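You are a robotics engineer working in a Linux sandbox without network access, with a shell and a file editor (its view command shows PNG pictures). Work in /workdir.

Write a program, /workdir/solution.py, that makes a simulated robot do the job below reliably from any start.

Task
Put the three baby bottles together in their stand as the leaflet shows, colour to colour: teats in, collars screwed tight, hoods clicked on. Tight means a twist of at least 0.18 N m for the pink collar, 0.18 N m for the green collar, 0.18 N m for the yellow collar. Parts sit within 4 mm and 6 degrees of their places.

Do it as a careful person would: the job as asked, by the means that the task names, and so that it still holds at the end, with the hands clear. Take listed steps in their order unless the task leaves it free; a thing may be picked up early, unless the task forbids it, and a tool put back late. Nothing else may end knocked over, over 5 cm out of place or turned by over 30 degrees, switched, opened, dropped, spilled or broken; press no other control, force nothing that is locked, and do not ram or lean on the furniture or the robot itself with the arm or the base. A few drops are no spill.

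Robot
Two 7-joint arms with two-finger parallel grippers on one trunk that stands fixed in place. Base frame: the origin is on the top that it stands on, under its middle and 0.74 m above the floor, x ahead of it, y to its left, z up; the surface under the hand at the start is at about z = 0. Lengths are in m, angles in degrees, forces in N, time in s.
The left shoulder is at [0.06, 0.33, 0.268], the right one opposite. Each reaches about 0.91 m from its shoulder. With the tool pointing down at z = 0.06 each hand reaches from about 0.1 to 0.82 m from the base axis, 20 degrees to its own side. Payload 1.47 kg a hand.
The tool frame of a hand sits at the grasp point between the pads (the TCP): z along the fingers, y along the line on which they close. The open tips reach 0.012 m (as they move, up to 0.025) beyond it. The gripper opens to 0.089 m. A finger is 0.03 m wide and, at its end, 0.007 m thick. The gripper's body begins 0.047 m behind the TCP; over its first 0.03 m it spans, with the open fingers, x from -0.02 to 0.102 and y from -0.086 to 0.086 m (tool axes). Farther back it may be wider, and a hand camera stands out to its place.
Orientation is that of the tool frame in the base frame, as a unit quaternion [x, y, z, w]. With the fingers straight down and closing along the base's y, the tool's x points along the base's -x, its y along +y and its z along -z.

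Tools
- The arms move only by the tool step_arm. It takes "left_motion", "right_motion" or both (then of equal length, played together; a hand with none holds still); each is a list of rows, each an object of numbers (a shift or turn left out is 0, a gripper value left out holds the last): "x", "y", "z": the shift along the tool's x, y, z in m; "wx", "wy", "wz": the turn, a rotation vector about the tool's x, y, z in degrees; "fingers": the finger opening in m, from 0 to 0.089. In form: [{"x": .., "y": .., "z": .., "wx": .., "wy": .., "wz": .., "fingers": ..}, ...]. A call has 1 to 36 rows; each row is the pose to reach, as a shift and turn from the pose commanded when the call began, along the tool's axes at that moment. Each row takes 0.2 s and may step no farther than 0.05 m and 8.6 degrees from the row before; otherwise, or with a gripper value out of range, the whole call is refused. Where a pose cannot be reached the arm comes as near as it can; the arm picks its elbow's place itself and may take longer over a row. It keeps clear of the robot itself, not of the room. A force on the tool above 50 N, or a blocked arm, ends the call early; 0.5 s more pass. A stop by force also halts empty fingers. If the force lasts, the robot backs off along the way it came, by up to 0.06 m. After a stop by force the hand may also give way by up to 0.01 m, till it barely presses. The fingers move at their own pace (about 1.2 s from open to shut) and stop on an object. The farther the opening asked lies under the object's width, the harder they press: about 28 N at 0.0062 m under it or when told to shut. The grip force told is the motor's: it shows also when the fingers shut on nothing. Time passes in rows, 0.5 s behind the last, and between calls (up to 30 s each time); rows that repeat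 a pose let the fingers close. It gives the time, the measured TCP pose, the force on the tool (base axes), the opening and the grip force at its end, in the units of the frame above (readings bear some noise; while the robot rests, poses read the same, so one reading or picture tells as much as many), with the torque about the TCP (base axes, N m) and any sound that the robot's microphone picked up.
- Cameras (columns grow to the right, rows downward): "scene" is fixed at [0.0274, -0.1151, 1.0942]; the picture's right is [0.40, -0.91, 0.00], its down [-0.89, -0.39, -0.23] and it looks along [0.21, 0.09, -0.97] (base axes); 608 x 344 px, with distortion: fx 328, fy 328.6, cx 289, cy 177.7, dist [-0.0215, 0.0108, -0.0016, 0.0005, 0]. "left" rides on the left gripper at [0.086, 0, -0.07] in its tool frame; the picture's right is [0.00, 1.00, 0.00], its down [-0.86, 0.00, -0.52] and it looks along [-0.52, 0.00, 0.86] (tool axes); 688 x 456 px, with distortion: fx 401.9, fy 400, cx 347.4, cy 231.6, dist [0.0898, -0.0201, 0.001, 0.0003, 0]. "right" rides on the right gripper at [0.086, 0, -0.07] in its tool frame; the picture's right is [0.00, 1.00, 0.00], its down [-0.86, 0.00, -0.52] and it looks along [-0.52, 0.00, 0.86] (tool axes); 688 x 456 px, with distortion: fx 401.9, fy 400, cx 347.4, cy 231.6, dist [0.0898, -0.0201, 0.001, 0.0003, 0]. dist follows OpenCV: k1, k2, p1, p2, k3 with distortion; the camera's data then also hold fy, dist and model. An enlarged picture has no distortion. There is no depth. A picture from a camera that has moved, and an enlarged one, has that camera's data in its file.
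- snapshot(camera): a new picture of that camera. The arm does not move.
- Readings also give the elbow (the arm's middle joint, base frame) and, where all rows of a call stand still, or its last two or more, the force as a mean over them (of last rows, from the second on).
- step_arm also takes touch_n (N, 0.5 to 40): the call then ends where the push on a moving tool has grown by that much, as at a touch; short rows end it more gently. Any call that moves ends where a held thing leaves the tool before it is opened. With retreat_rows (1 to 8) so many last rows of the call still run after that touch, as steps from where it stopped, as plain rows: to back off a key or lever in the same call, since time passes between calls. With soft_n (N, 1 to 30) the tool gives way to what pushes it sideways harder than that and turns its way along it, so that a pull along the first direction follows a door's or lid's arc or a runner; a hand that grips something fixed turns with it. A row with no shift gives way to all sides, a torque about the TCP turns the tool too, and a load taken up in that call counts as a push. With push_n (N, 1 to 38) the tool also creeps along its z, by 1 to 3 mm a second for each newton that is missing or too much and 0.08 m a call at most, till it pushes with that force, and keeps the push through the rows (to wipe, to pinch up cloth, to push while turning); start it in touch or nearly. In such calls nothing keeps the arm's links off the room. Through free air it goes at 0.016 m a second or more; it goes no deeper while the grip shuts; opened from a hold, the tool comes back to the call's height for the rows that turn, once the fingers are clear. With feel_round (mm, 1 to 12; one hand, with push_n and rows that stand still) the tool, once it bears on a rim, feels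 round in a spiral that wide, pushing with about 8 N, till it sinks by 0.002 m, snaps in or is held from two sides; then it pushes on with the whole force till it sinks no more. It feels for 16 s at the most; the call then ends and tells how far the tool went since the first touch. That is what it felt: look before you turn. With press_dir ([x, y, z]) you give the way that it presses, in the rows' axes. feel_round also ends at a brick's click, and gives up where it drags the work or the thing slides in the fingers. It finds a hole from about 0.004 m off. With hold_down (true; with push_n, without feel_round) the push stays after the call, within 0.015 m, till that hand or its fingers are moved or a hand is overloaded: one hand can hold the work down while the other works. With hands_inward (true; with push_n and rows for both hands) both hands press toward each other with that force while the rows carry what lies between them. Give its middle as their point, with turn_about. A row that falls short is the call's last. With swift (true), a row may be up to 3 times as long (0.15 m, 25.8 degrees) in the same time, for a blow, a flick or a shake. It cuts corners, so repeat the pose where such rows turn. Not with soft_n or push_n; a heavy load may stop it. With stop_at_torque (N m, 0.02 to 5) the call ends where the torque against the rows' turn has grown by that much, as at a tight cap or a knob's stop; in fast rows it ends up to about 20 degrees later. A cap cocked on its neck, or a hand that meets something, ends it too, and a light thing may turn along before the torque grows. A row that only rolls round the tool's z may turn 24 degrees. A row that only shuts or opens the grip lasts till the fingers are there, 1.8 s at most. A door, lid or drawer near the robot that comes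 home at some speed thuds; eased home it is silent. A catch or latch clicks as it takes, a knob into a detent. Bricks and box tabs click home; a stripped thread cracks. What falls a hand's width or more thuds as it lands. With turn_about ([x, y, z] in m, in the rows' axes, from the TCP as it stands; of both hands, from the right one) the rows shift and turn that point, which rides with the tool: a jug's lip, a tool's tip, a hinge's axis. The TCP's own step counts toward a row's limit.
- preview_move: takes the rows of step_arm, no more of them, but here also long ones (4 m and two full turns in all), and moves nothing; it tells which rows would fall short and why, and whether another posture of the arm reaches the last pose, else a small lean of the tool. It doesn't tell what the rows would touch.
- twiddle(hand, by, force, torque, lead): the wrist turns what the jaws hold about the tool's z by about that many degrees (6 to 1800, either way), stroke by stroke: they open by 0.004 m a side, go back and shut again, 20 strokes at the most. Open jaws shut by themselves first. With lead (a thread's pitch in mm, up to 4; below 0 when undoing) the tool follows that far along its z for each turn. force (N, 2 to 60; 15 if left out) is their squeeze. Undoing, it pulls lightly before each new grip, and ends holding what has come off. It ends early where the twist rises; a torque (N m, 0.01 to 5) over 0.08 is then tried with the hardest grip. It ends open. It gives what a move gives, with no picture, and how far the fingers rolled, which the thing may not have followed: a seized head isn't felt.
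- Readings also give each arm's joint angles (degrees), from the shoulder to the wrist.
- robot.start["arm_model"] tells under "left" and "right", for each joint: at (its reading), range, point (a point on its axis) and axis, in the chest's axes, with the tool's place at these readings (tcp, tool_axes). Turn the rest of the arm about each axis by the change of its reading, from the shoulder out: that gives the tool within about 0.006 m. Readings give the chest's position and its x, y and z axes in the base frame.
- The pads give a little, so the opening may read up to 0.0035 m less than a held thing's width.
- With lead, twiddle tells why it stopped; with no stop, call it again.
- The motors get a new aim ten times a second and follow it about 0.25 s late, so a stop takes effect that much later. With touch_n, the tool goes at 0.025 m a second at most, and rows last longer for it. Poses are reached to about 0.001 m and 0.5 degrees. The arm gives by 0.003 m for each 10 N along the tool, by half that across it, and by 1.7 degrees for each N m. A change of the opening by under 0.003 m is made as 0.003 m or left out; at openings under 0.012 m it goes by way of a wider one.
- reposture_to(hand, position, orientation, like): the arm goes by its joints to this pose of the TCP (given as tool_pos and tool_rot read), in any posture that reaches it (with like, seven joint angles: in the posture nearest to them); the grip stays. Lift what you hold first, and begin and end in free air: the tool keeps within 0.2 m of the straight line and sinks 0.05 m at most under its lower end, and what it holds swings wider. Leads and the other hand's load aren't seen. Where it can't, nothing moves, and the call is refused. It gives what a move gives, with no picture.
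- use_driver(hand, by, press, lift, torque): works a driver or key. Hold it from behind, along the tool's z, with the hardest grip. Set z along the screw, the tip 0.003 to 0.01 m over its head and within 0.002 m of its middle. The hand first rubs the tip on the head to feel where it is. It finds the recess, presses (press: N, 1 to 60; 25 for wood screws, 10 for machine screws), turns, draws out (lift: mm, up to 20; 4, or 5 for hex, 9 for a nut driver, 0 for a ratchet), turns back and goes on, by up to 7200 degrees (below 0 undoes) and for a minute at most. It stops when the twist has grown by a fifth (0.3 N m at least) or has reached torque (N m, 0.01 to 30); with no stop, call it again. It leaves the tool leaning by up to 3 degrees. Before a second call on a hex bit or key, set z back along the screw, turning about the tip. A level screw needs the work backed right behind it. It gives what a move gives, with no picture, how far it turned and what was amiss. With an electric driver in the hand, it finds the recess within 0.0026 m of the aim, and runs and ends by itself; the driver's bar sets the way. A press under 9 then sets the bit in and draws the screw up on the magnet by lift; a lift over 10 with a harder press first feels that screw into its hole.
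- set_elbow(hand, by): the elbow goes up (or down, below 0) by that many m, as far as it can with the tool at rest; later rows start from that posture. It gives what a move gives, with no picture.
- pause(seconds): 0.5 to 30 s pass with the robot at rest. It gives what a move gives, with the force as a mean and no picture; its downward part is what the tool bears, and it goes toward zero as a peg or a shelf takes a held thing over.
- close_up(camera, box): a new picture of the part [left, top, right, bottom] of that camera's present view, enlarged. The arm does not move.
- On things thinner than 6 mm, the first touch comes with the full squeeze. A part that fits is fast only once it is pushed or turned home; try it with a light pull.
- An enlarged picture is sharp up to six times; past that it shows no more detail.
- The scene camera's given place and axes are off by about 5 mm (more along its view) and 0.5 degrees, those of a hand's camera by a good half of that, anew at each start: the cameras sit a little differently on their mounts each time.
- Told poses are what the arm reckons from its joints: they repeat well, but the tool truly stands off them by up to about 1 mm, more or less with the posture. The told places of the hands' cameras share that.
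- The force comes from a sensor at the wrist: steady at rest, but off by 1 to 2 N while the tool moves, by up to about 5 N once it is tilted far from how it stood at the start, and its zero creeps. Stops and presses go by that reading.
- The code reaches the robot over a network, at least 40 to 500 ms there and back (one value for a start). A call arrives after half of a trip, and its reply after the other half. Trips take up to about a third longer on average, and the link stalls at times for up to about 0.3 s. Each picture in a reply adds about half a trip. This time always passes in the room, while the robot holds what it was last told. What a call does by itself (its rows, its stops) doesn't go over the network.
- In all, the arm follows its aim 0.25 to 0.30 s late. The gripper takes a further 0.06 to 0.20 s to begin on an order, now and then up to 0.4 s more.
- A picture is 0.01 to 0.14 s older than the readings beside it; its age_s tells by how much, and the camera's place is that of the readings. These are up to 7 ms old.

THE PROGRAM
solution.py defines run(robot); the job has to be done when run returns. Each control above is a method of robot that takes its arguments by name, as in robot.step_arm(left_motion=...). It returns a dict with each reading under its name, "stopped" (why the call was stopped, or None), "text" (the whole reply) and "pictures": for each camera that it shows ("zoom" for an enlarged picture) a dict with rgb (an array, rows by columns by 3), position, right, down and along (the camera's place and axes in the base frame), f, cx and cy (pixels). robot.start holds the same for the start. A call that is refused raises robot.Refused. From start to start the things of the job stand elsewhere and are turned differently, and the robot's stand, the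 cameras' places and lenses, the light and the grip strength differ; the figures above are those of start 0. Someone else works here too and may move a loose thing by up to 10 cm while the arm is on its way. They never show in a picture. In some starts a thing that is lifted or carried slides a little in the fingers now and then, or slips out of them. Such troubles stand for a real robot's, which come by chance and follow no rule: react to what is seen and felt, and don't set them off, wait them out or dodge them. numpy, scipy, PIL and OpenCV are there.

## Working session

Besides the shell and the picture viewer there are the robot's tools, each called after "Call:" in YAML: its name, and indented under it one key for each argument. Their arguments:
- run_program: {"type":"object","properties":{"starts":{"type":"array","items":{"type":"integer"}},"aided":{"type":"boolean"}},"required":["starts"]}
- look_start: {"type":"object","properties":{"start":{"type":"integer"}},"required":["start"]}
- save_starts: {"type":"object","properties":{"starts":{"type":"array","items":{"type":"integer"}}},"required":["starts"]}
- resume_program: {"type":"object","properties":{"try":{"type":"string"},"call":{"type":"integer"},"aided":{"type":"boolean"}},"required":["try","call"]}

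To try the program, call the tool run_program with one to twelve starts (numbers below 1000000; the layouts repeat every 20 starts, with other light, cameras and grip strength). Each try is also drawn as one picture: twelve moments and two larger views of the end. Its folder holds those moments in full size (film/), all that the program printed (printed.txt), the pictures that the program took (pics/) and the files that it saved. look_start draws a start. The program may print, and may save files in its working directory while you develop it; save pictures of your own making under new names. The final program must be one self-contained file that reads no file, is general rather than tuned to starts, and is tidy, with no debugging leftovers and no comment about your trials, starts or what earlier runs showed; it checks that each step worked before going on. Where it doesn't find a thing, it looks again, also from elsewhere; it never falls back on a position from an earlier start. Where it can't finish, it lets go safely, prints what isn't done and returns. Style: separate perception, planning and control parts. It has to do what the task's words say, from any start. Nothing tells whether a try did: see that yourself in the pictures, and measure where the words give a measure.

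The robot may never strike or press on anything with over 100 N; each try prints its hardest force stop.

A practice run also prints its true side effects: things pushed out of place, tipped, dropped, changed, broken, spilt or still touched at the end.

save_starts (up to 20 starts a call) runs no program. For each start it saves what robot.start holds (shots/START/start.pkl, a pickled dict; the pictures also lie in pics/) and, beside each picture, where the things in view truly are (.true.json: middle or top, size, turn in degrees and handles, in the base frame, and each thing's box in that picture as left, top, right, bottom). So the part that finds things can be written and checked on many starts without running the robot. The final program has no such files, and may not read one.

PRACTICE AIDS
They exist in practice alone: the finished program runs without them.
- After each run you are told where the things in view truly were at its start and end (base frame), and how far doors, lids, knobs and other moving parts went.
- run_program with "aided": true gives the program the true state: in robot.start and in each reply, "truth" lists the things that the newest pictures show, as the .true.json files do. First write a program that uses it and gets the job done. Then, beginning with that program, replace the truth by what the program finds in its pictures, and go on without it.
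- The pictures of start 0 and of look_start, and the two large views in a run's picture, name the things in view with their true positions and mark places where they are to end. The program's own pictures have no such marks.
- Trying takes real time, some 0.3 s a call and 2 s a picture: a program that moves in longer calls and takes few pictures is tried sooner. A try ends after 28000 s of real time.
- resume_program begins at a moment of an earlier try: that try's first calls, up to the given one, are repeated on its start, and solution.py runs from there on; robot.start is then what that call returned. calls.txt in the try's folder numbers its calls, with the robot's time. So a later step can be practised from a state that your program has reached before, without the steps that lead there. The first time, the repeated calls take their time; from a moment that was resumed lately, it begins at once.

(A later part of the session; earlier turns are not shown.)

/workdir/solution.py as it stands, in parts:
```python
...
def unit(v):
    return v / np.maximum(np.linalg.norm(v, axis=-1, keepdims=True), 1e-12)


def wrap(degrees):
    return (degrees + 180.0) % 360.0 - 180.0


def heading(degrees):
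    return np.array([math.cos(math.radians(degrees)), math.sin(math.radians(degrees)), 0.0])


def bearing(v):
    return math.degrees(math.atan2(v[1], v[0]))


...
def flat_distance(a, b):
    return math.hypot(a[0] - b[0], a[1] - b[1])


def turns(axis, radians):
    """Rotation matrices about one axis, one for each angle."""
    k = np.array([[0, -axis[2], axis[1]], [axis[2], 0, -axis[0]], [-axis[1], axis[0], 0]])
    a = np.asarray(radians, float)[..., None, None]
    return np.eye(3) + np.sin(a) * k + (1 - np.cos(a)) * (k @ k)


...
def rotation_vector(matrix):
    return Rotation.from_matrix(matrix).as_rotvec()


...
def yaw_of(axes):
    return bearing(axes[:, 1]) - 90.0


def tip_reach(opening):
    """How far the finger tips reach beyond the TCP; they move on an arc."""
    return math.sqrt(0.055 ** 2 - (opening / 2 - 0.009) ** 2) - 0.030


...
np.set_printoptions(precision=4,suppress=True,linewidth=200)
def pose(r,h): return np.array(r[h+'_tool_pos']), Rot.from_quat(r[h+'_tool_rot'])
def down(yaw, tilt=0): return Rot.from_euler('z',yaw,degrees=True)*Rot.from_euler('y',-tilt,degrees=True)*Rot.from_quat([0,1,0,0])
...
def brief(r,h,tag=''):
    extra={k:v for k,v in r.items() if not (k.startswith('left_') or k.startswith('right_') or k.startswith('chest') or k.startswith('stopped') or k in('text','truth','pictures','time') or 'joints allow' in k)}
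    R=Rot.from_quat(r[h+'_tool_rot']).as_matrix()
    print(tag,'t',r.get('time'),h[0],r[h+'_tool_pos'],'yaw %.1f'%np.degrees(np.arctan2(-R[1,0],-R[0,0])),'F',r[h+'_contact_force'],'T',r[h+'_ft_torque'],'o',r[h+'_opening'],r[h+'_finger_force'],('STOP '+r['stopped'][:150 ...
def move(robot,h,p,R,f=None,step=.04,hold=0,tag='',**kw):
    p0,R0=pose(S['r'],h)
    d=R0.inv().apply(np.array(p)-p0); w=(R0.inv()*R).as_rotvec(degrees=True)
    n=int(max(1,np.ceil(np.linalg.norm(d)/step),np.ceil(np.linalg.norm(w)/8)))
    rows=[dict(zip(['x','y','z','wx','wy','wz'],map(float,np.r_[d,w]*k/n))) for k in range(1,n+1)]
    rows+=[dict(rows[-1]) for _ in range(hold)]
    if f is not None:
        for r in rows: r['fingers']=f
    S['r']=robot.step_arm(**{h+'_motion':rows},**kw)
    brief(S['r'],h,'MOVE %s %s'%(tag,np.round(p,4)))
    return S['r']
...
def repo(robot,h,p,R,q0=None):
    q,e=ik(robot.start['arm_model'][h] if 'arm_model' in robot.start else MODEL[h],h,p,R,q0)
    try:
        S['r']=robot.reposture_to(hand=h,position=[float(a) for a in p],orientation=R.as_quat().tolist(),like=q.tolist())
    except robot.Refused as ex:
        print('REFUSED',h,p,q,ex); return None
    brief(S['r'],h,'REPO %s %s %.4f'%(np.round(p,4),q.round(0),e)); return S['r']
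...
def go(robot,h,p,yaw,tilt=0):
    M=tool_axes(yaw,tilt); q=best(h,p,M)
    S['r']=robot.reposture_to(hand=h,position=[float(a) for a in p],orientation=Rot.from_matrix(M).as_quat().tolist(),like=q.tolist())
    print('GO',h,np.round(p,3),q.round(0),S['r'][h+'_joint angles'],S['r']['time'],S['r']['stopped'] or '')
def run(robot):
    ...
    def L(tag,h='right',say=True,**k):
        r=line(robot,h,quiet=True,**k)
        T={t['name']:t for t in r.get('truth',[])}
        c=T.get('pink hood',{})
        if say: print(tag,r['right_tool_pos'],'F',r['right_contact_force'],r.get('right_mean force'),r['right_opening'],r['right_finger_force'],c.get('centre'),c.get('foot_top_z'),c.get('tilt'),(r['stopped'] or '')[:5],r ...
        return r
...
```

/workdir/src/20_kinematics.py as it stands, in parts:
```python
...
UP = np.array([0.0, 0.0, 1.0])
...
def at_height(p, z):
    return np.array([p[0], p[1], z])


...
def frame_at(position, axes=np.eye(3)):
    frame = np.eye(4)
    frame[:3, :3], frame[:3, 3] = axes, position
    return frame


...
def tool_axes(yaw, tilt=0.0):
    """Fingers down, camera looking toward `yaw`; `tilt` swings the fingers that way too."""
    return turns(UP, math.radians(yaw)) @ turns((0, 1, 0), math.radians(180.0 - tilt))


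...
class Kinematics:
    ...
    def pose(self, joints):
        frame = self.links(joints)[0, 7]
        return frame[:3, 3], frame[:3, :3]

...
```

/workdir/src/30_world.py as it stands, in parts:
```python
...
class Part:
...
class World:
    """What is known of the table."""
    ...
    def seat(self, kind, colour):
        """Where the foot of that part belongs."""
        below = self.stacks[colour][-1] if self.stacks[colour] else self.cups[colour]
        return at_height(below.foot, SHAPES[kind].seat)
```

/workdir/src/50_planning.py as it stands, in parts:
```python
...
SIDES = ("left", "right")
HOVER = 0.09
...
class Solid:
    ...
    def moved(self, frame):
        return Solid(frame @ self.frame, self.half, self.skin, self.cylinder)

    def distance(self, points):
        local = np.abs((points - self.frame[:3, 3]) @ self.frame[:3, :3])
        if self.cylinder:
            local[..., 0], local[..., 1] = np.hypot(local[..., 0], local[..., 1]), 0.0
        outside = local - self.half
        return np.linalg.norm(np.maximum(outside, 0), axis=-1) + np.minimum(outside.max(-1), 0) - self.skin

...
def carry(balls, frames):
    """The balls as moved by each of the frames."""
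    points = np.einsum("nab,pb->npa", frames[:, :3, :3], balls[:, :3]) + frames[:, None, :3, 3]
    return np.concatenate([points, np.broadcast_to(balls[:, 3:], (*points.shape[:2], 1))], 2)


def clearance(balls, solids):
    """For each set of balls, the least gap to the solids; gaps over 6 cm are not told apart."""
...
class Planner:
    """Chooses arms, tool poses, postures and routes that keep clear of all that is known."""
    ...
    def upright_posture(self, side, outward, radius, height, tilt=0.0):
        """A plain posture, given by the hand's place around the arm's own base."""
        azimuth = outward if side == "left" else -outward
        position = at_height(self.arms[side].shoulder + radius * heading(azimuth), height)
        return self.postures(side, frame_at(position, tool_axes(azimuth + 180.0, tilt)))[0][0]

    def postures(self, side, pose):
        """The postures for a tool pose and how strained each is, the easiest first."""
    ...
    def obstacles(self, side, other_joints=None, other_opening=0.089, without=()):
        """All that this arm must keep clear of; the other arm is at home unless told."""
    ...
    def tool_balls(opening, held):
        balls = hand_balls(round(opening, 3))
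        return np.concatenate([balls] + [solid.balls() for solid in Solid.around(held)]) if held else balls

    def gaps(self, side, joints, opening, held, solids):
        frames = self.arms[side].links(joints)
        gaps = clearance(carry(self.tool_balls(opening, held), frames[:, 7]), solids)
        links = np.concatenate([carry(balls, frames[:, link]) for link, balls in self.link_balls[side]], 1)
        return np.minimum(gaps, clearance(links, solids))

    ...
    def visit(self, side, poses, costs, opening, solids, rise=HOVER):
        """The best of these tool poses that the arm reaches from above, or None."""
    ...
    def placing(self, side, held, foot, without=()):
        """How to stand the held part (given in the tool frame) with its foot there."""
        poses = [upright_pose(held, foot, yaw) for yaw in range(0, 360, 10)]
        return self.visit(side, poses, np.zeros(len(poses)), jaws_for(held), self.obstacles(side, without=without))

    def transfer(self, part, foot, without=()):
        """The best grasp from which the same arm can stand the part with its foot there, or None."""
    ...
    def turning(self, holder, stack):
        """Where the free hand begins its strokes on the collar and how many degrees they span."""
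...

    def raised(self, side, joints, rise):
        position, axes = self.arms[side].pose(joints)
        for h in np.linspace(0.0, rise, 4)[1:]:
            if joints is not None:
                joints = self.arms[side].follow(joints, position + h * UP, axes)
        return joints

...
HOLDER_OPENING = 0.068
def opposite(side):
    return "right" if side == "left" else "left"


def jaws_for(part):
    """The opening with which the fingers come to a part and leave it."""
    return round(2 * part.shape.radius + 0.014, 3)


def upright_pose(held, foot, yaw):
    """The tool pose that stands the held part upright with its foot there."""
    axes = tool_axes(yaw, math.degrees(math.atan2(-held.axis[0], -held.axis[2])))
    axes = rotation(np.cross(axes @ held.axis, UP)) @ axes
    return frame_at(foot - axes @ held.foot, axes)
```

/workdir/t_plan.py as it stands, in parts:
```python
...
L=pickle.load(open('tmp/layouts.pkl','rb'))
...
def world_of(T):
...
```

```bash
cd /workdir; cat > t2.py <<'E'
exec(open('t_plan.py').read().split("if __name__")[0])
for s in (1,7):
    w=world_of(L[s]); P=Planner(st,w)
    w.loose=[p for p in w.loose if p.kind=='hood' or (p.kind=='collar' and p.colour=='yellow')]
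    for col in COLOURS:
        for kind in ORDER[:3]: w.stacks[col].append(Part(kind,col,w.seat(kind,col)))
    print(s,w.cups['green'].foot,w.leaflet[:3,3],[(str(p),p.foot[:2]) for p in w.loose])
    stack=w.stacks['green']; axis=at_height(stack[0].foot,0)
    for side in SIDES:
        solids=P.obstacles(side,without=stack)
        for slope in (10,16,22,28):
            for yaw in (160,170,180,190,200,-20,-10,0,10,20):
                axes=tool_axes(yaw,slope-90.); pose=frame_at(axis+.077*UP-.011*axes[:,2],axes)
                g=clearance(carry(P.tool_balls(.068,None),pose[None]),solids)[0]
                if g>0:
                    q,c=P.postures(side,pose)
                    v=P.visit(side,[pose],[0],.068,solids,.11)
                    print(side,slope,yaw,'%.3f'%g,len(q),q[:1].round(0), v and round(v.cost,1), v and P.turning(v,stack)[1], len(q) and P.gaps(side,q,.068,None,solids).max().round(3))
E
python3 t2.py
```

```text
1 [ 0.413 -0.158  0.   ] [ 0.592 -0.219  0.   ] [('pink hood', array([ 0.309, -0.135])), ('green hood', array([ 0.521, -0.217])), ('yellow collar', array([ 0.492, -0.608])), ('yellow hood', array([ 0.403, -0.353]))]
left 16 170 0.001 296 [[ 75.  60.   6.  98.  74. -72. -23.]] None None 0.001
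left 16 180 0.001 220 [[ 68.  69.  18.  81.  77. -83. -35.]] None None 0.001
left 16 190 0.001 170 [[ 79.  77.   2.  57. 100. -80. -47.]] None None 0.001
left 22 170 0.009 295 [[ 74.  56.   7. 100.  77. -66. -27.]] 1.7 0 0.009
left 22 180 0.012 227 [[ 62.  67.  27.  82.  76. -83. -39.]] 1.9 0 0.012
left 22 190 0.009 179 [[ 78.  73.   3.  60. 103. -76. -49.]] None None 0.009
left 22 -10 0.003 0 [] None None 0
left 28 170 0.006 291 [[ 69.  53.  12. 100.  80. -63. -33.]] 2.2 0 0.006
left 28 180 0.017 236 [[ 81.  59.  -2.  83. 102. -61. -43.]] 2.9 0 0.017
left 28 190 0.006 187 [[ 78.  69.   1.  61. 111. -72. -53.]] None None 0.006
left 28 -10 0.006 0 [] None None 0
left 28 0 0.017 0 [] None None 0
left 28 10 0.006 0 [] None None 0
right 16 170 0.001 448 [[ 66.  47.   0. 152.  72. -79.  19.]] None None 0.001
right 16 180 0.001 408 [[ 70.  49.  -8. 160.  57. -83.  29.]] None None 0.001
right 16 190 0.001 355 [[ 85.  59. -28. 166.  41. -83.  46.]] None None 0.001
right 22 170 0.009 444 [[ 65.  41.   2. 154.  71. -73.  15.]] 1.6 0 0.009
right 22 180 0.012 410 [[ 61.  41.  -1. 162.  54. -80.  21.]] 1.1 0 0.012
right 22 190 0.009 359 [[ 72.  46. -20. 168.  35. -83.  32.]] 1.7 0 0.009
right 22 -10 0.003 93 [[   9.   51.    4.   81.   20.  113. -161.]] 2.7 0 0.003
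right 28 170 0.006 443 [[ 67.  34.  -1. 156.  71. -64.  11.]] 2.0 0 0.006
right 28 180 0.017 411 [[ 56.  34.   3. 164.  53. -73.  15.]] 0.6 0 0.017
right 28 190 0.006 378 [[ 48.  35.  -0. 169.  33. -81.  14.]] 1.8 0 0.006
right 28 -10 0.006 95 [[   8.   46.    5.   87.   18.  106. -161.]] 2.1 0 0.006
right 28 0 0.017 96 [[   9.   49.   10.   81.   10.  110. -163.]] 0.9 0 0.017
right 28 10 0.006 100 [[   6.   53.   20.   77.   -0.  113. -162.]] 2.2 0 0.006
7 [0.408 0.152 0.   ] [0.643 0.091 0.   ] [('pink hood', array([0.315, 0.176])), ('green hood', array([ 0.378, -0.169])), ('yellow collar', array([ 0.35 , -0.249])), ('yellow hood', array([0.561, 0.003]))]
left 10 -20 0.000 75 [[  12.   76.   27.   47.   -8.  140. -161.]] None None 0.0
left 10 -10 0.005 85 [[  12.   71.   14.   53.    6.  135. -161.]] 2.4 0 0.005
left 10 0 0.001 84 [[  12.   66.    5.   61.   17.  130. -162.]] None None 0.001
left 10 10 0.003 84 [[  10.   62.    2.   69.   24.  125. -160.]] None None 0.003
left 16 170 0.001 362 [[ 87.  58. -26. 166.  44. -82.  46.]] None None 0.001
left 16 180 0.001 417 [[ 71.  49.  -7. 159.  59. -82.  28.]] None None 0.001
left 16 190 0.002 420 [[ 67.  47.   1. 151.  73. -80.  18.]] None None 0.002
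left 16 -10 0.013 95 [[  10.   64.   17.   63.    3.  127. -161.]] 1.2 0 0.013
left 16 0 0.017 90 [[  10.   60.    8.   69.   14.  123. -162.]] 0.9 0 0.017
left 16 10 0.010 89 [[  11.   56.    0.   76.   24.  119. -162.]] 1.5 0 0.01
left 22 170 0.011 366 [[ 72.  45. -18. 167.  38. -83.  32.]] 1.5 0 0.011
left 22 180 0.012 410 [[ 61.  41.   1. 161.  56. -80.  20.]] 1.1 0 0.012
left 22 190 0.008 443 [[ 65.  41.   3. 154.  73. -73.  14.]] 1.8 0 0.008
left 22 -10 0.011 99 [[   8.   58.   19.   71.    1.  119. -161.]] 1.5 0 0.011
left 22 0 0.017 98 [[   9.   54.   10.   76.   12.  116. -162.]] 0.9 0 0.017
left 22 10 0.008 93 [[  11.   51.    1.   82.   22.  112. -162.]] 1.9 0 0.008
left 28 170 0.008 382 [[ 51.  35.  -1. 168.  35. -80.  16.]] 1.6 0 0.008
left 28 180 0.017 414 [[ 61.  33.  -0. 164.  55. -71.  16.]] 0.6 0 0.017
left 28 190 0.005 445 [[ 67.  34.   0. 156.  73. -65.  10.]] 2.3 0 0.005
left 28 -10 0.008 101 [[   5.   52.   21.   78.   -0.  112. -161.]] 2.0 0 0.008
left 28 0 0.017 100 [[   8.   48.   12.   83.   10.  109. -162.]] 0.9 0 0.017
left 28 10 0.005 96 [[  11.   45.    2.   88.   20.  106. -162.]] 2.4 0 0.005
right 10 -20 0.000 0 [] None None 0
right 10 -10 0.005 0 [] None None 0
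right 10 0 0.001 0 [] None None 0
right 10 10 0.003 0 [] None None 0
right 16 170 0.001 174 [[ 82.  75.  -3.  61. 104. -77. -45.]] None None 0.002
right 16 180 0.001 226 [[ 70.  67.  16.  84.  79. -82. -33.]] None None 0.002
right 16 190 0.002 295 [[ 77.  59.   3. 101.  75. -70. -21.]] None None 0.002
right 16 -10 0.013 0 [] None None 0
right 16 0 0.017 0 [] None None 0
right 16 10 0.010 0 [] None None 0
right 22 170 0.011 183 [[ 80.  71.   1.  64. 105. -75. -47.]] 2.3 0 0.011
right 22 180 0.012 230 [[ 63.  65.  25.  85.  78. -82. -37.]] None None 0.013
right 22 190 0.008 300 [[ 77.  55.   4. 102.  79. -65. -25.]] 1.9 0 0.008
right 22 -10 0.011 0 [] None None 0
right 22 0 0.017 0 [] None None 0
right 22 10 0.008 0 [] None None 0
right 28 170 0.008 193 [[ 80.  67.  -1.  66. 111. -70. -51.]] 2.4 0 0.008
right 28 180 0.017 237 [[ 81.  58.  -1.  86. 101. -61. -41.]] 1.6 0 0.017
right 28 190 0.005 295 [[ 73.  51.   9. 102.  81. -61. -31.]] 2.5 0 0.005
right 28 -10 0.008 0 [] None None 0
right 28 0 0.017 0 [] None None 0
right 28 10 0.005 0 [] None None 0
```

```bash
cd /workdir; cat > src/60_control.py <<'E'

# ----------------------------------------------------------------------------
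# Control
# ----------------------------------------------------------------------------

ROW_KEYS = ("x", "y", "z", "wx", "wy", "wz")
GIVE = 0.0002    # m by which an arm yields sideways for each newton


class Mishap(Exception):
    """A step did not go as planned."""


class Body:
    """The robot and its latest readings."""

    def __init__(self, robot):
        self.robot = robot
        self.reading = robot.start
        self.heard = []

    def call(self, control, **arguments):
        try:
            self.reading = getattr(self.robot, control)(**arguments)
        except self.robot.Refused as refusal:
            raise Mishap(f"{control} was refused ({refusal})") from refusal
        if self.reading.get("heard"):
            self.heard.append(str(self.reading["heard"]))
        return self.reading


class Arm:
    """One arm with its gripper, camera and wrist sensor."""

    def __init__(self, body, side):
        self.body, self.side = body, side
        self.aim = self.pose
        self.held = None    # the part between the fingers, in the tool frame

    def read(self, name):
        return np.array(self.body.reading[f"{self.side}_{name}"], float)

    @property
    def pose(self):
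        return frame_at(self.read("tool_pos"), Rotation.from_quat(self.read("tool_rot")).as_matrix())

    @property
    def joints(self):
        return self.read("joint angles")

    @property
    def opening(self):
        return float(self.read("opening"))

    @property
    def force(self):
        return self.read("mean force" if f"{self.side}_mean force" in self.body.reading else "contact_force")

    def rest(self):
        self.body.call("pause", seconds=0.5)

    def picture(self):
        return self.body.robot.snapshot(camera=self.side)["pictures"][self.side]

    def play(self, rows, target, **options):
        """Runs the rows; tells whether they ran to their end."""
        reply = self.body.call("step_arm", **{f"{self.side}_motion": rows}, **options)
        fell_short = any("out of reach" in key for key in reply)
        self.aim = self.pose if reply["stopped"] or fell_short else target
        return not reply["stopped"] and not fell_short

    def move(self, target, pace=0.03, turn_pace=8.0, rest=0, **options):
        """Goes straight to a tool pose; tells whether it got there."""
        change = np.linalg.inv(self.aim) @ target
        shift, turn = change[:3, 3], np.degrees(rotation_vector(change[:3, :3]))
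        count = max(1, math.ceil(np.linalg.norm(shift) / pace), math.ceil(np.linalg.norm(turn) / turn_pace))
        count = min(count, 36 - rest)
        rows = [dict(zip(ROW_KEYS, (np.r_[shift, turn] * min(k / count, 1.0)).tolist()))
                for k in range(1, count + rest + 1)]
        return self.play(rows, target, **options)

    def shift(self, vector, **options):
        return self.move(frame_at(vector) @ self.aim, **options)

    def roll(self, degrees, sink=0.0, **options):
        """Turns about the tool's own axis; positive is the way that tightens."""
        return self.move(self.aim @ frame_at(sink * UP, turns(UP, math.radians(degrees))), **options)

    def settle_at(self, target, **options):
        """Goes to a tool pose and takes out what the readings show to be left over."""
        if not self.move(target, rest=1, **options):
            return False
        error = target[:3, 3] - self.pose[:3, 3]
        return not 0.0005 < np.linalg.norm(error) < 0.004 or self.shift(error, rest=1)

    def fingers(self, opening):
        self.play([{"fingers": float(opening)}], self.aim)

    def reposture(self, joints, position, axes):
        reply = self.body.call("reposture_to", hand=self.side, position=position.tolist(), like=joints.tolist(),
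                               orientation=Rotation.from_matrix(axes).as_quat().tolist())
        arrived = not reply["stopped"] and np.linalg.norm(self.pose[:3, 3] - position) < 0.005
        self.aim = frame_at(position, axes) if arrived else self.pose
        return arrived

    def grips(self, part):
        return abs(self.opening - part.shape.width) < 0.006 and self.read("finger_force") > 1.0

    def check_grip(self):
        if self.held and not self.grips(self.held):
            part, self.held = self.held, None
            raise Mishap(f"the {part} slipped out of the fingers")

    def lower_onto(self, target, height, press=3.0):
        """Lowers the tool till it bears on something or is at that height; tells the force on it."""
        self.rest()
        free = self.force
        for _ in range(5):
            goal = target.copy()
            goal[:3, 3] = at_height(self.aim[:3, 3], height)
            arrived = self.move(goal, pace=0.003, touch_n=press)
            self.check_grip()
            if arrived:
                break
            self.shift(-0.0008 * UP, rest=3)
            if (self.force - free)[2] > 1.0:
                break
        return self.force - free

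    def insert(self, target, depth_tolerance):
        """Feels the held part into its place; tells whether it got down there."""
        height = target[2, 3]
        hops = [0.0015 * heading(a) for a in (0, 180, 90, 270)] + [0.003 * heading(a) for a in range(0, 360, 60)]
        for hop in hops:
            force = self.lower_onto(target, height - 0.003)
            if self.pose[2, 3] < height + depth_tolerance:
                return True
            pushed_aside = np.linalg.norm(force[:2]) > max(0.6, 0.45 * force[2])
            if pushed_aside:
                spot = self.pose[:3, 3] + 0.001 * unit(at_height(force, 0.0))
            else:
                spot = target[:3, 3] + hop
            self.move(frame_at(at_height(self.aim[:3, 3], self.pose[2, 3] + 0.002), target[:3, :3]))
            self.move(frame_at(at_height(spot, self.aim[2, 3]), target[:3, :3]))
        return False

    def press_home(self, limit):
        """Pushes straight down, harder and harder, till a click is heard; tells whether it was."""
        start, spot, self.body.heard = self.aim, self.pose[:3, 3], []
        for _ in range(24):
            if self.body.heard or self.force[2] > limit or self.pose[2, 3] < spot[2] - 0.008:
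                break
            aside = at_height(spot - self.pose[:3, 3] + GIVE * self.force, 0.0)
            self.shift(aside - 0.0015 * UP, rest=2)
        clicked = any("snap" in sound or "click" in sound for sound in self.body.heard)
        self.move(frame_at(at_height(start[:3, 3], self.pose[2, 3]), start[:3, :3]))
        return clicked


class Screwing:
    """One hand turns a collar stroke by stroke while the other holds its bottle."""

    def __init__(self, turner, holder, stroke, collar):
        self.turner, self.holder, self.stroke, self.collar = turner, holder, stroke, collar
        self.start = turner.aim
        self.zero = self.turner.read("ft_torque")[2]
        self.turned = 0.0

    @property
    def used(self):
        return wrap(yaw_of(self.start[:3, :3]) - yaw_of(self.turner.pose[:3, :3]))

    @property
    def twist(self):
        return self.turner.read("ft_torque")[2] - self.zero

    def regrip(self):
        if self.turner.opening < self.collar.shape.width + 0.005:
            self.turner.fingers(self.collar.shape.width + 0.010)
            self.turner.move(self.start, turn_pace=8.0)
        self.turner.fingers(0.0)
        if not self.turner.grips(self.collar):
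            raise Mishap(f"the {self.collar} is not between the fingers")

    def turn(self, degrees, **options):
        before = self.used
        finished = self.turner.roll(degrees, sink=THREAD_PITCH * degrees / 360.0, **options)
        self.turned += self.used - before
        return finished

    def run_down(self):
        """Turns till the collar begins to resist."""
        while self.turned < 1200.0:
            self.regrip()
            self.turner.shift(-0.001 * UP)
            while self.used < self.stroke - 5.0:
                if not self.turn(self.stroke - self.used, turn_pace=6.0, stop_at_torque=0.15):
                    return
        raise Mishap(f"the {self.collar} turns without getting tight")

    def tighten(self):
        """Goes on in small steps till the twist stays well over what is needed; tells the twist."""
        recent = []
        for _ in range(120):
            if self.used > self.stroke - 2.0:
                self.regrip()
            self.turn(0.7 if recent and recent[-1] > 1.5 * TWIST_NEEDED else 1.5)
            recent = recent[-2:] + [self.twist]
            if len(recent) == 3 and min(recent) > 1.5 * TWIST_NEEDED:
                return float(np.mean(recent))
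        raise Mishap(f"the {self.collar} does not get tight")

E
cat > src/70_task.py <<'E'

# ----------------------------------------------------------------------------
# The job
# ----------------------------------------------------------------------------

SURVEY = ((-50, 0.30, 0.38, 0), (-42, 0.47, 0.40, -25), (0, 0.40, 0.40, -25), (35, 0.28, 0.38, 0))


class Job:
    def __init__(self, robot):
        self.body = Body(robot)
        self.world = World()
        self.planner = Planner(robot.start, self.world)
        self.arms = {side: Arm(self.body, side) for side in SIDES}
        self.eyes = Eyes(self.world)

    def obstacles(self, arm, without=()):
        other = self.arms[opposite(arm.side)]
        return self.planner.obstacles(arm.side, other.joints, other.opening, without)

    def travel(self, arm, goal, without=()):
        route = self.planner.route(arm.side, arm.joints, goal, arm.opening, arm.held, self.obstacles(arm, without))
        if route is None:
            raise Mishap(f"the {arm.side} arm finds no clear way")
        for waypoint in route:
            start = arm.joints
            legs = math.ceil(np.abs(waypoint - start)[:6].max() / 70.0)
            for joints in np.linspace(start, waypoint, legs + 1)[1:]:
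                arrived = arm.reposture(joints, *self.planner.arms[arm.side].pose(joints))
                arm.check_grip()
                if not arrived:
                    raise Mishap(f"the {arm.side} arm was stopped on its way")

    def park(self, side):
        arm, home = self.arms[side], self.planner.homes[side]
        if np.abs(arm.joints - home).max() > 10.0:
            self.travel(arm, home)

    def survey(self):
        views = []
        for side in sorted(SIDES, key=lambda side: -abs(self.arms[side].pose[1, 3])):
            self.arms[side].shift(max(0.0, 0.38 - self.arms[side].pose[2, 3]) * UP)
            self.park(side)
        for side in SIDES:
            for place in SURVEY:
                self.travel(self.arms[side], self.planner.upright_posture(side, *place))
                views.append(self.eyes.view(self.arms[side]))
            self.park(side)
        self.eyes.survey(views)

    def calibrate(self, side):
        arm = self.arms[side]
        self.park(opposite(side))
        shoulder = self.planner.arms[side].shoulder
        way = self.world.stand()[:3, 3] - at_height(shoulder, 0.0)
        outward = bearing(way) * (1 if side == "left" else -1)
        joints = self.planner.upright_posture(side, outward, np.clip(np.linalg.norm(way), 0.27, 0.55), 0.21)
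        views = []
        for roll in (-115, 0, 115):
            joints[6] = roll
            self.travel(arm, joints)
            views.append(self.eyes.view(arm))
        self.eyes.calibrate(side, views)

    def pick(self, part, foot, without):
        for _ in range(4):
            grasp = self.planner.transfer(part, foot, without)
            if grasp is None:
                raise Mishap(f"no hand can bring the {part} to its place")
            arm = self.arms[grasp.side]
            self.park(opposite(arm.side))
            arm.fingers(jaws_for(part))
            self.travel(arm, grasp.above)
            expected = part.foot.copy()
            if not self.eyes.locate(self.eyes.view(arm), part):
                raise Mishap(f"the {part} is not where it was")
            if flat_distance(expected, part.foot) < 0.006:
                break
        else:
            raise Mishap(f"the {part} does not stay in its place")
        pose = frame_at(part.foot - expected) @ grasp.pose
        arm.settle_at(frame_at((part.shape.height - part.shape.grip + 0.008) * UP) @ pose)
        if not arm.shift((pose[2, 3] - arm.pose[2, 3]) * UP, pace=0.005, touch_n=5.0):
            arm.shift(HOVER * UP)
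            raise Mishap(f"the fingers met something on the way to the {part}")
        arm.fingers(part.shape.squeeze)
        if not arm.grips(part):
            arm.fingers(jaws_for(part))
            arm.shift(HOVER * UP)
            raise Mishap(f"the fingers did not close on the {part}")
        arm.held = part.moved(np.linalg.inv(arm.pose))
        arm.held.foot[1] = 0.0
        self.world.loose.remove(part)
        arm.shift(HOVER * UP)
        arm.check_grip()
        return arm

    def let_go(self, arm):
        part, arm.held = arm.held.moved(arm.pose), None
        arm.fingers(jaws_for(part))
        arm.shift(HOVER * UP)
        return part

    def place(self, arm, colour):
        kind, shape = arm.held.kind, arm.held.shape
        stack = self.world.stacks[colour]
        visit = self.planner.placing(arm.side, arm.held, self.world.seat(kind, colour), stack)
        if visit is None:
            raise Mishap(f"the {arm.held} cannot be brought to its place")
        self.travel(arm, visit.above)
        view = self.eyes.view(arm)
        self.eyes.locate_held(view, arm.held)
        self.eyes.locate_stack(view, colour)
        target = upright_pose(arm.held, self.world.seat(kind, colour), yaw_of(visit.pose[:3, :3]))
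        arm.settle_at(frame_at((shape.entry - shape.seat + 0.008) * UP) @ target)
        arm.check_grip()
        if not arm.insert(target, 0.002):
            raise Mishap(f"the {arm.held} does not go into its place")
        clicked = kind == "hood" and arm.press_home(22.0)
        part = self.let_go(arm)
        part.foot, part.axis = self.world.seat(kind, colour), UP.copy()
        stack.append(part)
        self.eyes.locate_stack(self.eyes.view(arm), colour)
        if kind == "hood" and not clicked:
            self.click(arm, part)

    def click(self, arm, hood):
        arm.fingers(0.0)
        top = at_height(hood.foot, hood.shape.seat + hood.shape.height + tip_reach(0.0))
        target = frame_at(top, tool_axes(yaw_of(arm.aim[:3, :3])))
        arm.settle_at(frame_at(0.012 * UP) @ target)
        arm.lower_onto(target, top[2] - 0.004)
        clicked = arm.press_home(33.0)
        arm.shift(0.05 * UP)
        if not clicked:
            raise Mishap(f"the {hood} does not click on")

    def set_aside(self, part, spots):
        for spot in spots:
            if self.planner.transfer(part, spot):
                break
        else:
            raise Mishap(f"there is no place to put the {part}")
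        arm = self.pick(part, spot, ())
        visit = self.planner.placing(arm.side, arm.held, spot)
        self.travel(arm, visit.above)
        self.eyes.locate_held(self.eyes.view(arm), arm.held)
        target = upright_pose(arm.held, spot, yaw_of(visit.pose[:3, :3]))
        arm.move(frame_at(0.012 * UP) @ target)
        arm.lower_onto(target, target[2, 3] - 0.004)
        part = self.let_go(arm)
        part.foot[2] = 0.0
        self.world.loose.append(part)

    def screw(self, colour):
        stack = self.world.stacks[colour]
        bottle, collar = stack[0], stack[-1]
        plan = self.planner.screwing(colour)
        for _ in range(3):
            if plan is None:
                part = self.planner.in_the_way(colour)
                if part is None:
                    break
                self.set_aside(part, self.planner.free_spots(part, part.foot))
                plan = self.planner.screwing(colour)
        if plan is None:
            raise Mishap(f"the hands find no room to tighten the {collar}")
        hold, turn, stroke = plan
        holder, turner = self.arms[hold.side], self.arms[turn.side]
        self.park(turner.side)
        holder.fingers(HOLDER_OPENING)
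        self.travel(holder, hold.above)
        holder.settle_at(frame_at(0.09 * UP) @ hold.pose)
        if not holder.shift((hold.pose[2, 3] - holder.pose[2, 3]) * UP, pace=0.005, touch_n=6.0):
            raise Mishap(f"the holding hand met something beside the {bottle}")
        holder.fingers(0.0)
        if not holder.grips(bottle):
            raise Mishap(f"the fingers did not close on the {bottle}")
        turner.fingers(collar.shape.width + 0.010)
        self.travel(turner, turn.above)
        self.eyes.locate_stack(self.eyes.view(turner), colour)
        pose = frame_at(at_height(collar.foot, turn.pose[2, 3]), turn.pose[:3, :3])
        turner.settle_at(frame_at(0.03 * UP) @ pose)
        if not turner.shift((pose[2, 3] - turner.pose[2, 3]) * UP, pace=0.005, touch_n=6.0):
            raise Mishap(f"the turning hand met something beside the {collar}")
        screwing = Screwing(turner, holder, stroke, collar)
        screwing.run_down()
        first = screwing.turned
        twist = screwing.tighten()
        print(f"The {collar} is tight: {twist:.2f} N m after {screwing.turned:.0f} degrees ({first:.0f}).")
        collar.foot[2] = SCREWED_DOWN
        turner.fingers(collar.shape.width + 0.010)
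        turner.move(screwing.start)
        turner.shift(HOVER * UP)
        self.park(turner.side)
        holder.fingers(HOLDER_OPENING)
        holder.shift(0.11 * UP)

    def fit(self, kind, colour):
        seat = self.world.seat(kind, colour)
        parts = [p for p in self.world.loose if p.kind == kind and p.colour in (colour, "beige")]
        if not parts:
            raise Mishap(f"no {colour} {kind} is to be seen")
        arm = self.pick(min(parts, key=lambda part: flat_distance(part.foot, seat)), seat, self.world.stacks[colour])
        self.place(arm, colour)
        if kind == "collar":
            self.screw(colour)

    def run(self):
        self.survey()
        for side in SIDES:
            self.calibrate(side)
        for kind in ORDER:
            for colour in COLOURS:
                self.fit(kind, colour)
        for side in SIDES:
            self.park(side)


def run(robot):
    try:
        Job(robot).run()
    except Mishap as mishap:
        print(f"Not done: {mishap}.")
E
python3 - <<'E'
s=open('/workdir/src/50_planning.py').read()
s=s.replace('''    def raised(self''','''    def in_the_way(self, colour):
        """A loose part that, once gone, leaves room to screw that collar, or None."""
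        loose, cup = self.world.loose, self.world.cups[colour]
        near = sorted((p for p in loose if flat_distance(p.foot, cup.foot) < 0.25),
                      key=lambda p: flat_distance(p.foot, cup.foot))
        for gone in [[part] for part in near] + [near[:k] for k in range(2, len(near) + 1)]:
            self.world.loose = [part for part in loose if part not in gone]
            plan = self.screwing(colour)
            self.world.loose = loose
            if plan:
                return gone[0]
        return None

    def free_spots(self, part, near):
        """Roomy places on the table, among the other things but away from the stand, the nearest first."""
        feet = np.array([other.foot for other in self.world.parts()] + [part.foot])
        low, high = np.minimum(feet.min(0), (0.25, -0.3, 0)), np.maximum(feet.max(0), (0.45, 0.3, 0))
        spots = np.array([(x, y, 0.0) for x in np.arange(max(low[0], 0.15), high[0], 0.025)
                          for y in np.arange(low[1], high[1], 0.025)])
        solids = self.obstacles("left", without=[part])
        room = np.min([solid.distance(spots + 0.02 * UP) for solid in solids], 0)
        from_cups = np.min([np.linalg.norm(spots - cup.foot, axis=1) for cup in self.world.cups.values()], 0)
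        cost = (np.linalg.norm(spots - at_height(near, 0.0), axis=1)
                + 5.0 * np.maximum(0.09 - room, 0.0) + 3.0 * np.maximum(0.22 - from_cups, 0.0))
        return [spots[k] for k in np.argsort(cost) if room[k] > 0.05][:40:3]

    def raised(self''')
open('/workdir/src/50_planning.py','w').write(s)
E
cat > dev_truth_eyes.py <<'E'

class Eyes:
    def __init__(self, world): self.world=world
    def view(self, arm):
        arm.picture(); return dict(truth=DEV['truth'],pose=arm.pose)
    @staticmethod
    def part(t):
        n=t['name']; kind=n.split()[-1]
        return Part(kind,'beige' if kind=='teat' else n.split()[0],np.array([*t['centre'][:2],t['foot_top_z'][0]]))
    def things(self,v): return [(self.part(t),t) for t in v['truth'] if t['name'].split()[-1] in ORDER]
    def stand(self,v):
        for t in v['truth']:
            c=np.array([*t['centre'][:2],0.])
            if t['name']=='bottle stand':
                for k,col in enumerate(COLOURS): self.world.cups[col]=Part('cup',col,c+(k-1)*.09*heading(t['yaw']))
            if t['name']=='leaflet':
                a=t['yaw']+90; self.world.leaflet=frame_at(c-.0965*heading(a),turns(UP,math.radians(a)))
    def survey(self, views):
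        for v in views:
            self.stand(v)
            for p,t in self.things(v):
                if not any(q.kind==p.kind and flat_distance(p.foot,q.foot)<.01 for q in self.world.loose): self.world.loose.append(p)
        print('found',len(self.world.loose))
    def calibrate(self, side, views): pass
    def nearest(self,v,part):
        c=[(p,t) for p,t in self.things(v) if (p.kind,p.colour)==(part.kind,part.colour)]
        return min(c,key=lambda x:np.linalg.norm(x[0].foot-part.foot)) if c else (None,None)
    def locate(self,v,part):
        p,t=self.nearest(v,part)
        if p is None: return False
        part.foot=p.foot; return True
    def locate_held(self,v,held):
        p,t=self.nearest(v,held.moved(v['pose']))
        if p:
            q=p.moved(np.linalg.inv(v['pose']))
            if np.linalg.norm(q.foot-held.foot)>.002 or t['tilt']>1: print('SLID',held,(q.foot-held.foot).round(4),t['tilt']); held.foot=q.foot
    def locate_stack(self,v,colour):
        self.stand(v)
        for part in self.world.stacks[colour]:
            p,t=self.nearest(v,part)
            if p: part.foot=p.foot
E
cat > dev_tail.py <<'E'


import pickle as _pickle, os as _os, time as _time, traceback as _tb
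DEV={'truth':[],'n':0}
class _Spy:
    def __init__(s,robot):
        s.r=robot; s.start=robot.start; s.Refused=robot.Refused; s.log=open('trace.txt','w'); s.last=robot.start; s.pics=[]; s.n=0; s.seen={}
    def __getattr__(s,name):
        def f(**k):
            import inspect
            who='/'.join([x.function for x in inspect.stack(0)[1:7] if x.function not in('call','play','run','f','_run','<module>')][::-1])
            try: r=getattr(s.r,name)(**k)
            except s.Refused as e:
                print('REFUSED',name,who,e,{a:b for a,b in k.items() if 'motion' not in a},file=s.log,flush=True); raise
            s.n+=1
            if 'left_tool_pos' in r: s.last=r
            if r.get('pictures'):
                DEV['truth']=r.get('truth',[])
                for cam,p in r['pictures'].items():
                    s.pics.append(dict(n=s.n,who=who,cam=cam,data={a:b for a,b in p.items() if a!='rgb'},truth=r.get('truth'),reading={a:b for a,b in s.last.items() if a.startswith(('left_','right_'))}))
                _pickle.dump(s.pics,open('pics.pkl','wb'))
            h=k.get('hand') or ('left' if 'left_motion' in k else 'right' if 'right_motion' in k else k.get('camera')) or s.h
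            s.h=h
            if name!='snapshot' and h in('left','right'):
                R=Rotation.from_quat(r[h+'_tool_rot']).as_matrix()
                x=' dq %.0f'%np.abs(np.array(k['like'])-r[h+'_joint angles']).max() if 'like' in k else ''
                print(s.n,who,h[0],r[h+'_tool_pos'],'y%.0f'%wrap(yaw_of(R)),'F',r.get(h+'_mean force',r[h+'_contact_force']),'T',r[h+'_ft_torque'][2],'o',r[h+'_opening'],r[h+'_finger_force'],x,(r['stopped'] or '')[:110].replace('the force on the tool changed by as much as was asked; the commanded pose now lies','touch'),r.get('heard',''),[a for a in r if 'reach' in a] or '',file=s.log)
            else: print(s.n,who,name,file=s.log)
            for t in r.get('truth',[]):
                key=t['name']
                if key=='teat': continue
                old=s.seen.get(key)
                if old and (np.linalg.norm(np.array(old['centre'])-t['centre'])>.004 and t['foot_top_z'][0]<.003 or t['tilt']>8>old['tilt']):
                    print('   MOVED',key,old['centre'],t['centre'],t['yaw'],t['tilt'],file=s.log)
                s.seen[key]=t
            s.log.flush()
            return r
        return f
_run=run
def run(robot):
    spy=_Spy(robot); spy.h='left'; DEV['spy']=spy
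    _pickle.dump({k:v for k,v in robot.start.items() if k!='pictures'},open('start.pkl','wb'))
    _run(spy)
E
cat > build.sh <<'E'
#!/bin/bash
# build.sh truth|dev|final
cd /workdir
case $1 in
 truth) cat src/00*.py src/20*.py src/30*.py dev_truth_eyes.py src/50*.py src/60*.py src/70*.py dev_tail.py > solution.py;;
 dev) cat src/*.py dev_tail.py > solution.py;;
 final) cat src/*.py > solution.py;;
esac
python3 -m py_compile solution.py
E
chmod +x build.sh; ./build.sh truth
```

```text
(no output)
```

Call:
run_program:
  starts: [0]
  aided: true

```text
start 0: the program ran to its end; ended at 233 s after 140 calls; force stops 0; side effects: none; picture: runs/022_start0/film.png
truly, at the start (base frame, m): bottle stand middle [0.382, -0.042, 0.02], turned -91.0 degrees; pink baby bottle middle [0.235, 0.206, 0.056], turned -88.0 degrees; teat middle [0.531, 0.361, 0.019], turned 77.0 degrees; green baby bottle middle [0.379, 0.311, 0.056], turned -175.0 degrees; teat middle [0.442, 0.194, 0.019], turned -152.0 degrees; yellow baby bottle middle [0.556, 0.029, 0.056], turned 120.0 degrees; teat middle [0.332, 0.149, 0.019], turned 33.0 degrees; pink collar middle [0.285, -0.427, 0.009], turned -132.0 degrees; pink hood middle [0.53, -0.126, 0.023], turned 146.0 degrees; green collar middle [0.201, -0.281, 0.009], turned -172.0 degrees; green hood middle [0.216, -0.186, 0.023], turned -163.0 degrees; yellow collar middle [0.248, 0.047, 0.009], turned 124.0 degrees; yellow hood middle [0.318, -0.275, 0.023], turned 10.0 degrees; leaflet middle [0.711, -0.004, 0.133], turned -89.0 degrees
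truly, at the end (base frame, m): bottle stand middle [0.382, -0.042, 0.02], turned -91.0 degrees; pink baby bottle middle [0.383, 0.049, 0.064], turned -108.0 degrees; teat middle [0.528, 0.359, 0.019], turned 69.0 degrees; green baby bottle middle [0.382, -0.042, 0.064], turned 135.0 degrees; teat middle [0.382, -0.042, 0.135], turned 178.0 degrees; yellow baby bottle middle [0.381, -0.131, 0.064], turned 130.0 degrees; teat middle [0.383, 0.048, 0.135], turned 14.0 degrees; pink collar middle [0.285, -0.427, 0.009], turned -132.0 degrees; pink hood middle [0.53, -0.126, 0.023], turned 146.0 degrees; green collar middle [0.201, -0.281, 0.009], turned -172.0 degrees; green hood middle [0.216, -0.186, 0.023], turned -163.0 degrees; yellow collar middle [0.248, 0.047, 0.009], turned 124.0 degrees; yellow hood middle [0.318, -0.275, 0.023], turned 10.0 degrees; bud vase middle [0.76, 0.49, 0.075], turned -90.0 degrees; leaflet middle [0.711, -0.004, 0.133], turned -89.0 degrees
found 12
Not done: the teat slipped out of the fingers.
```

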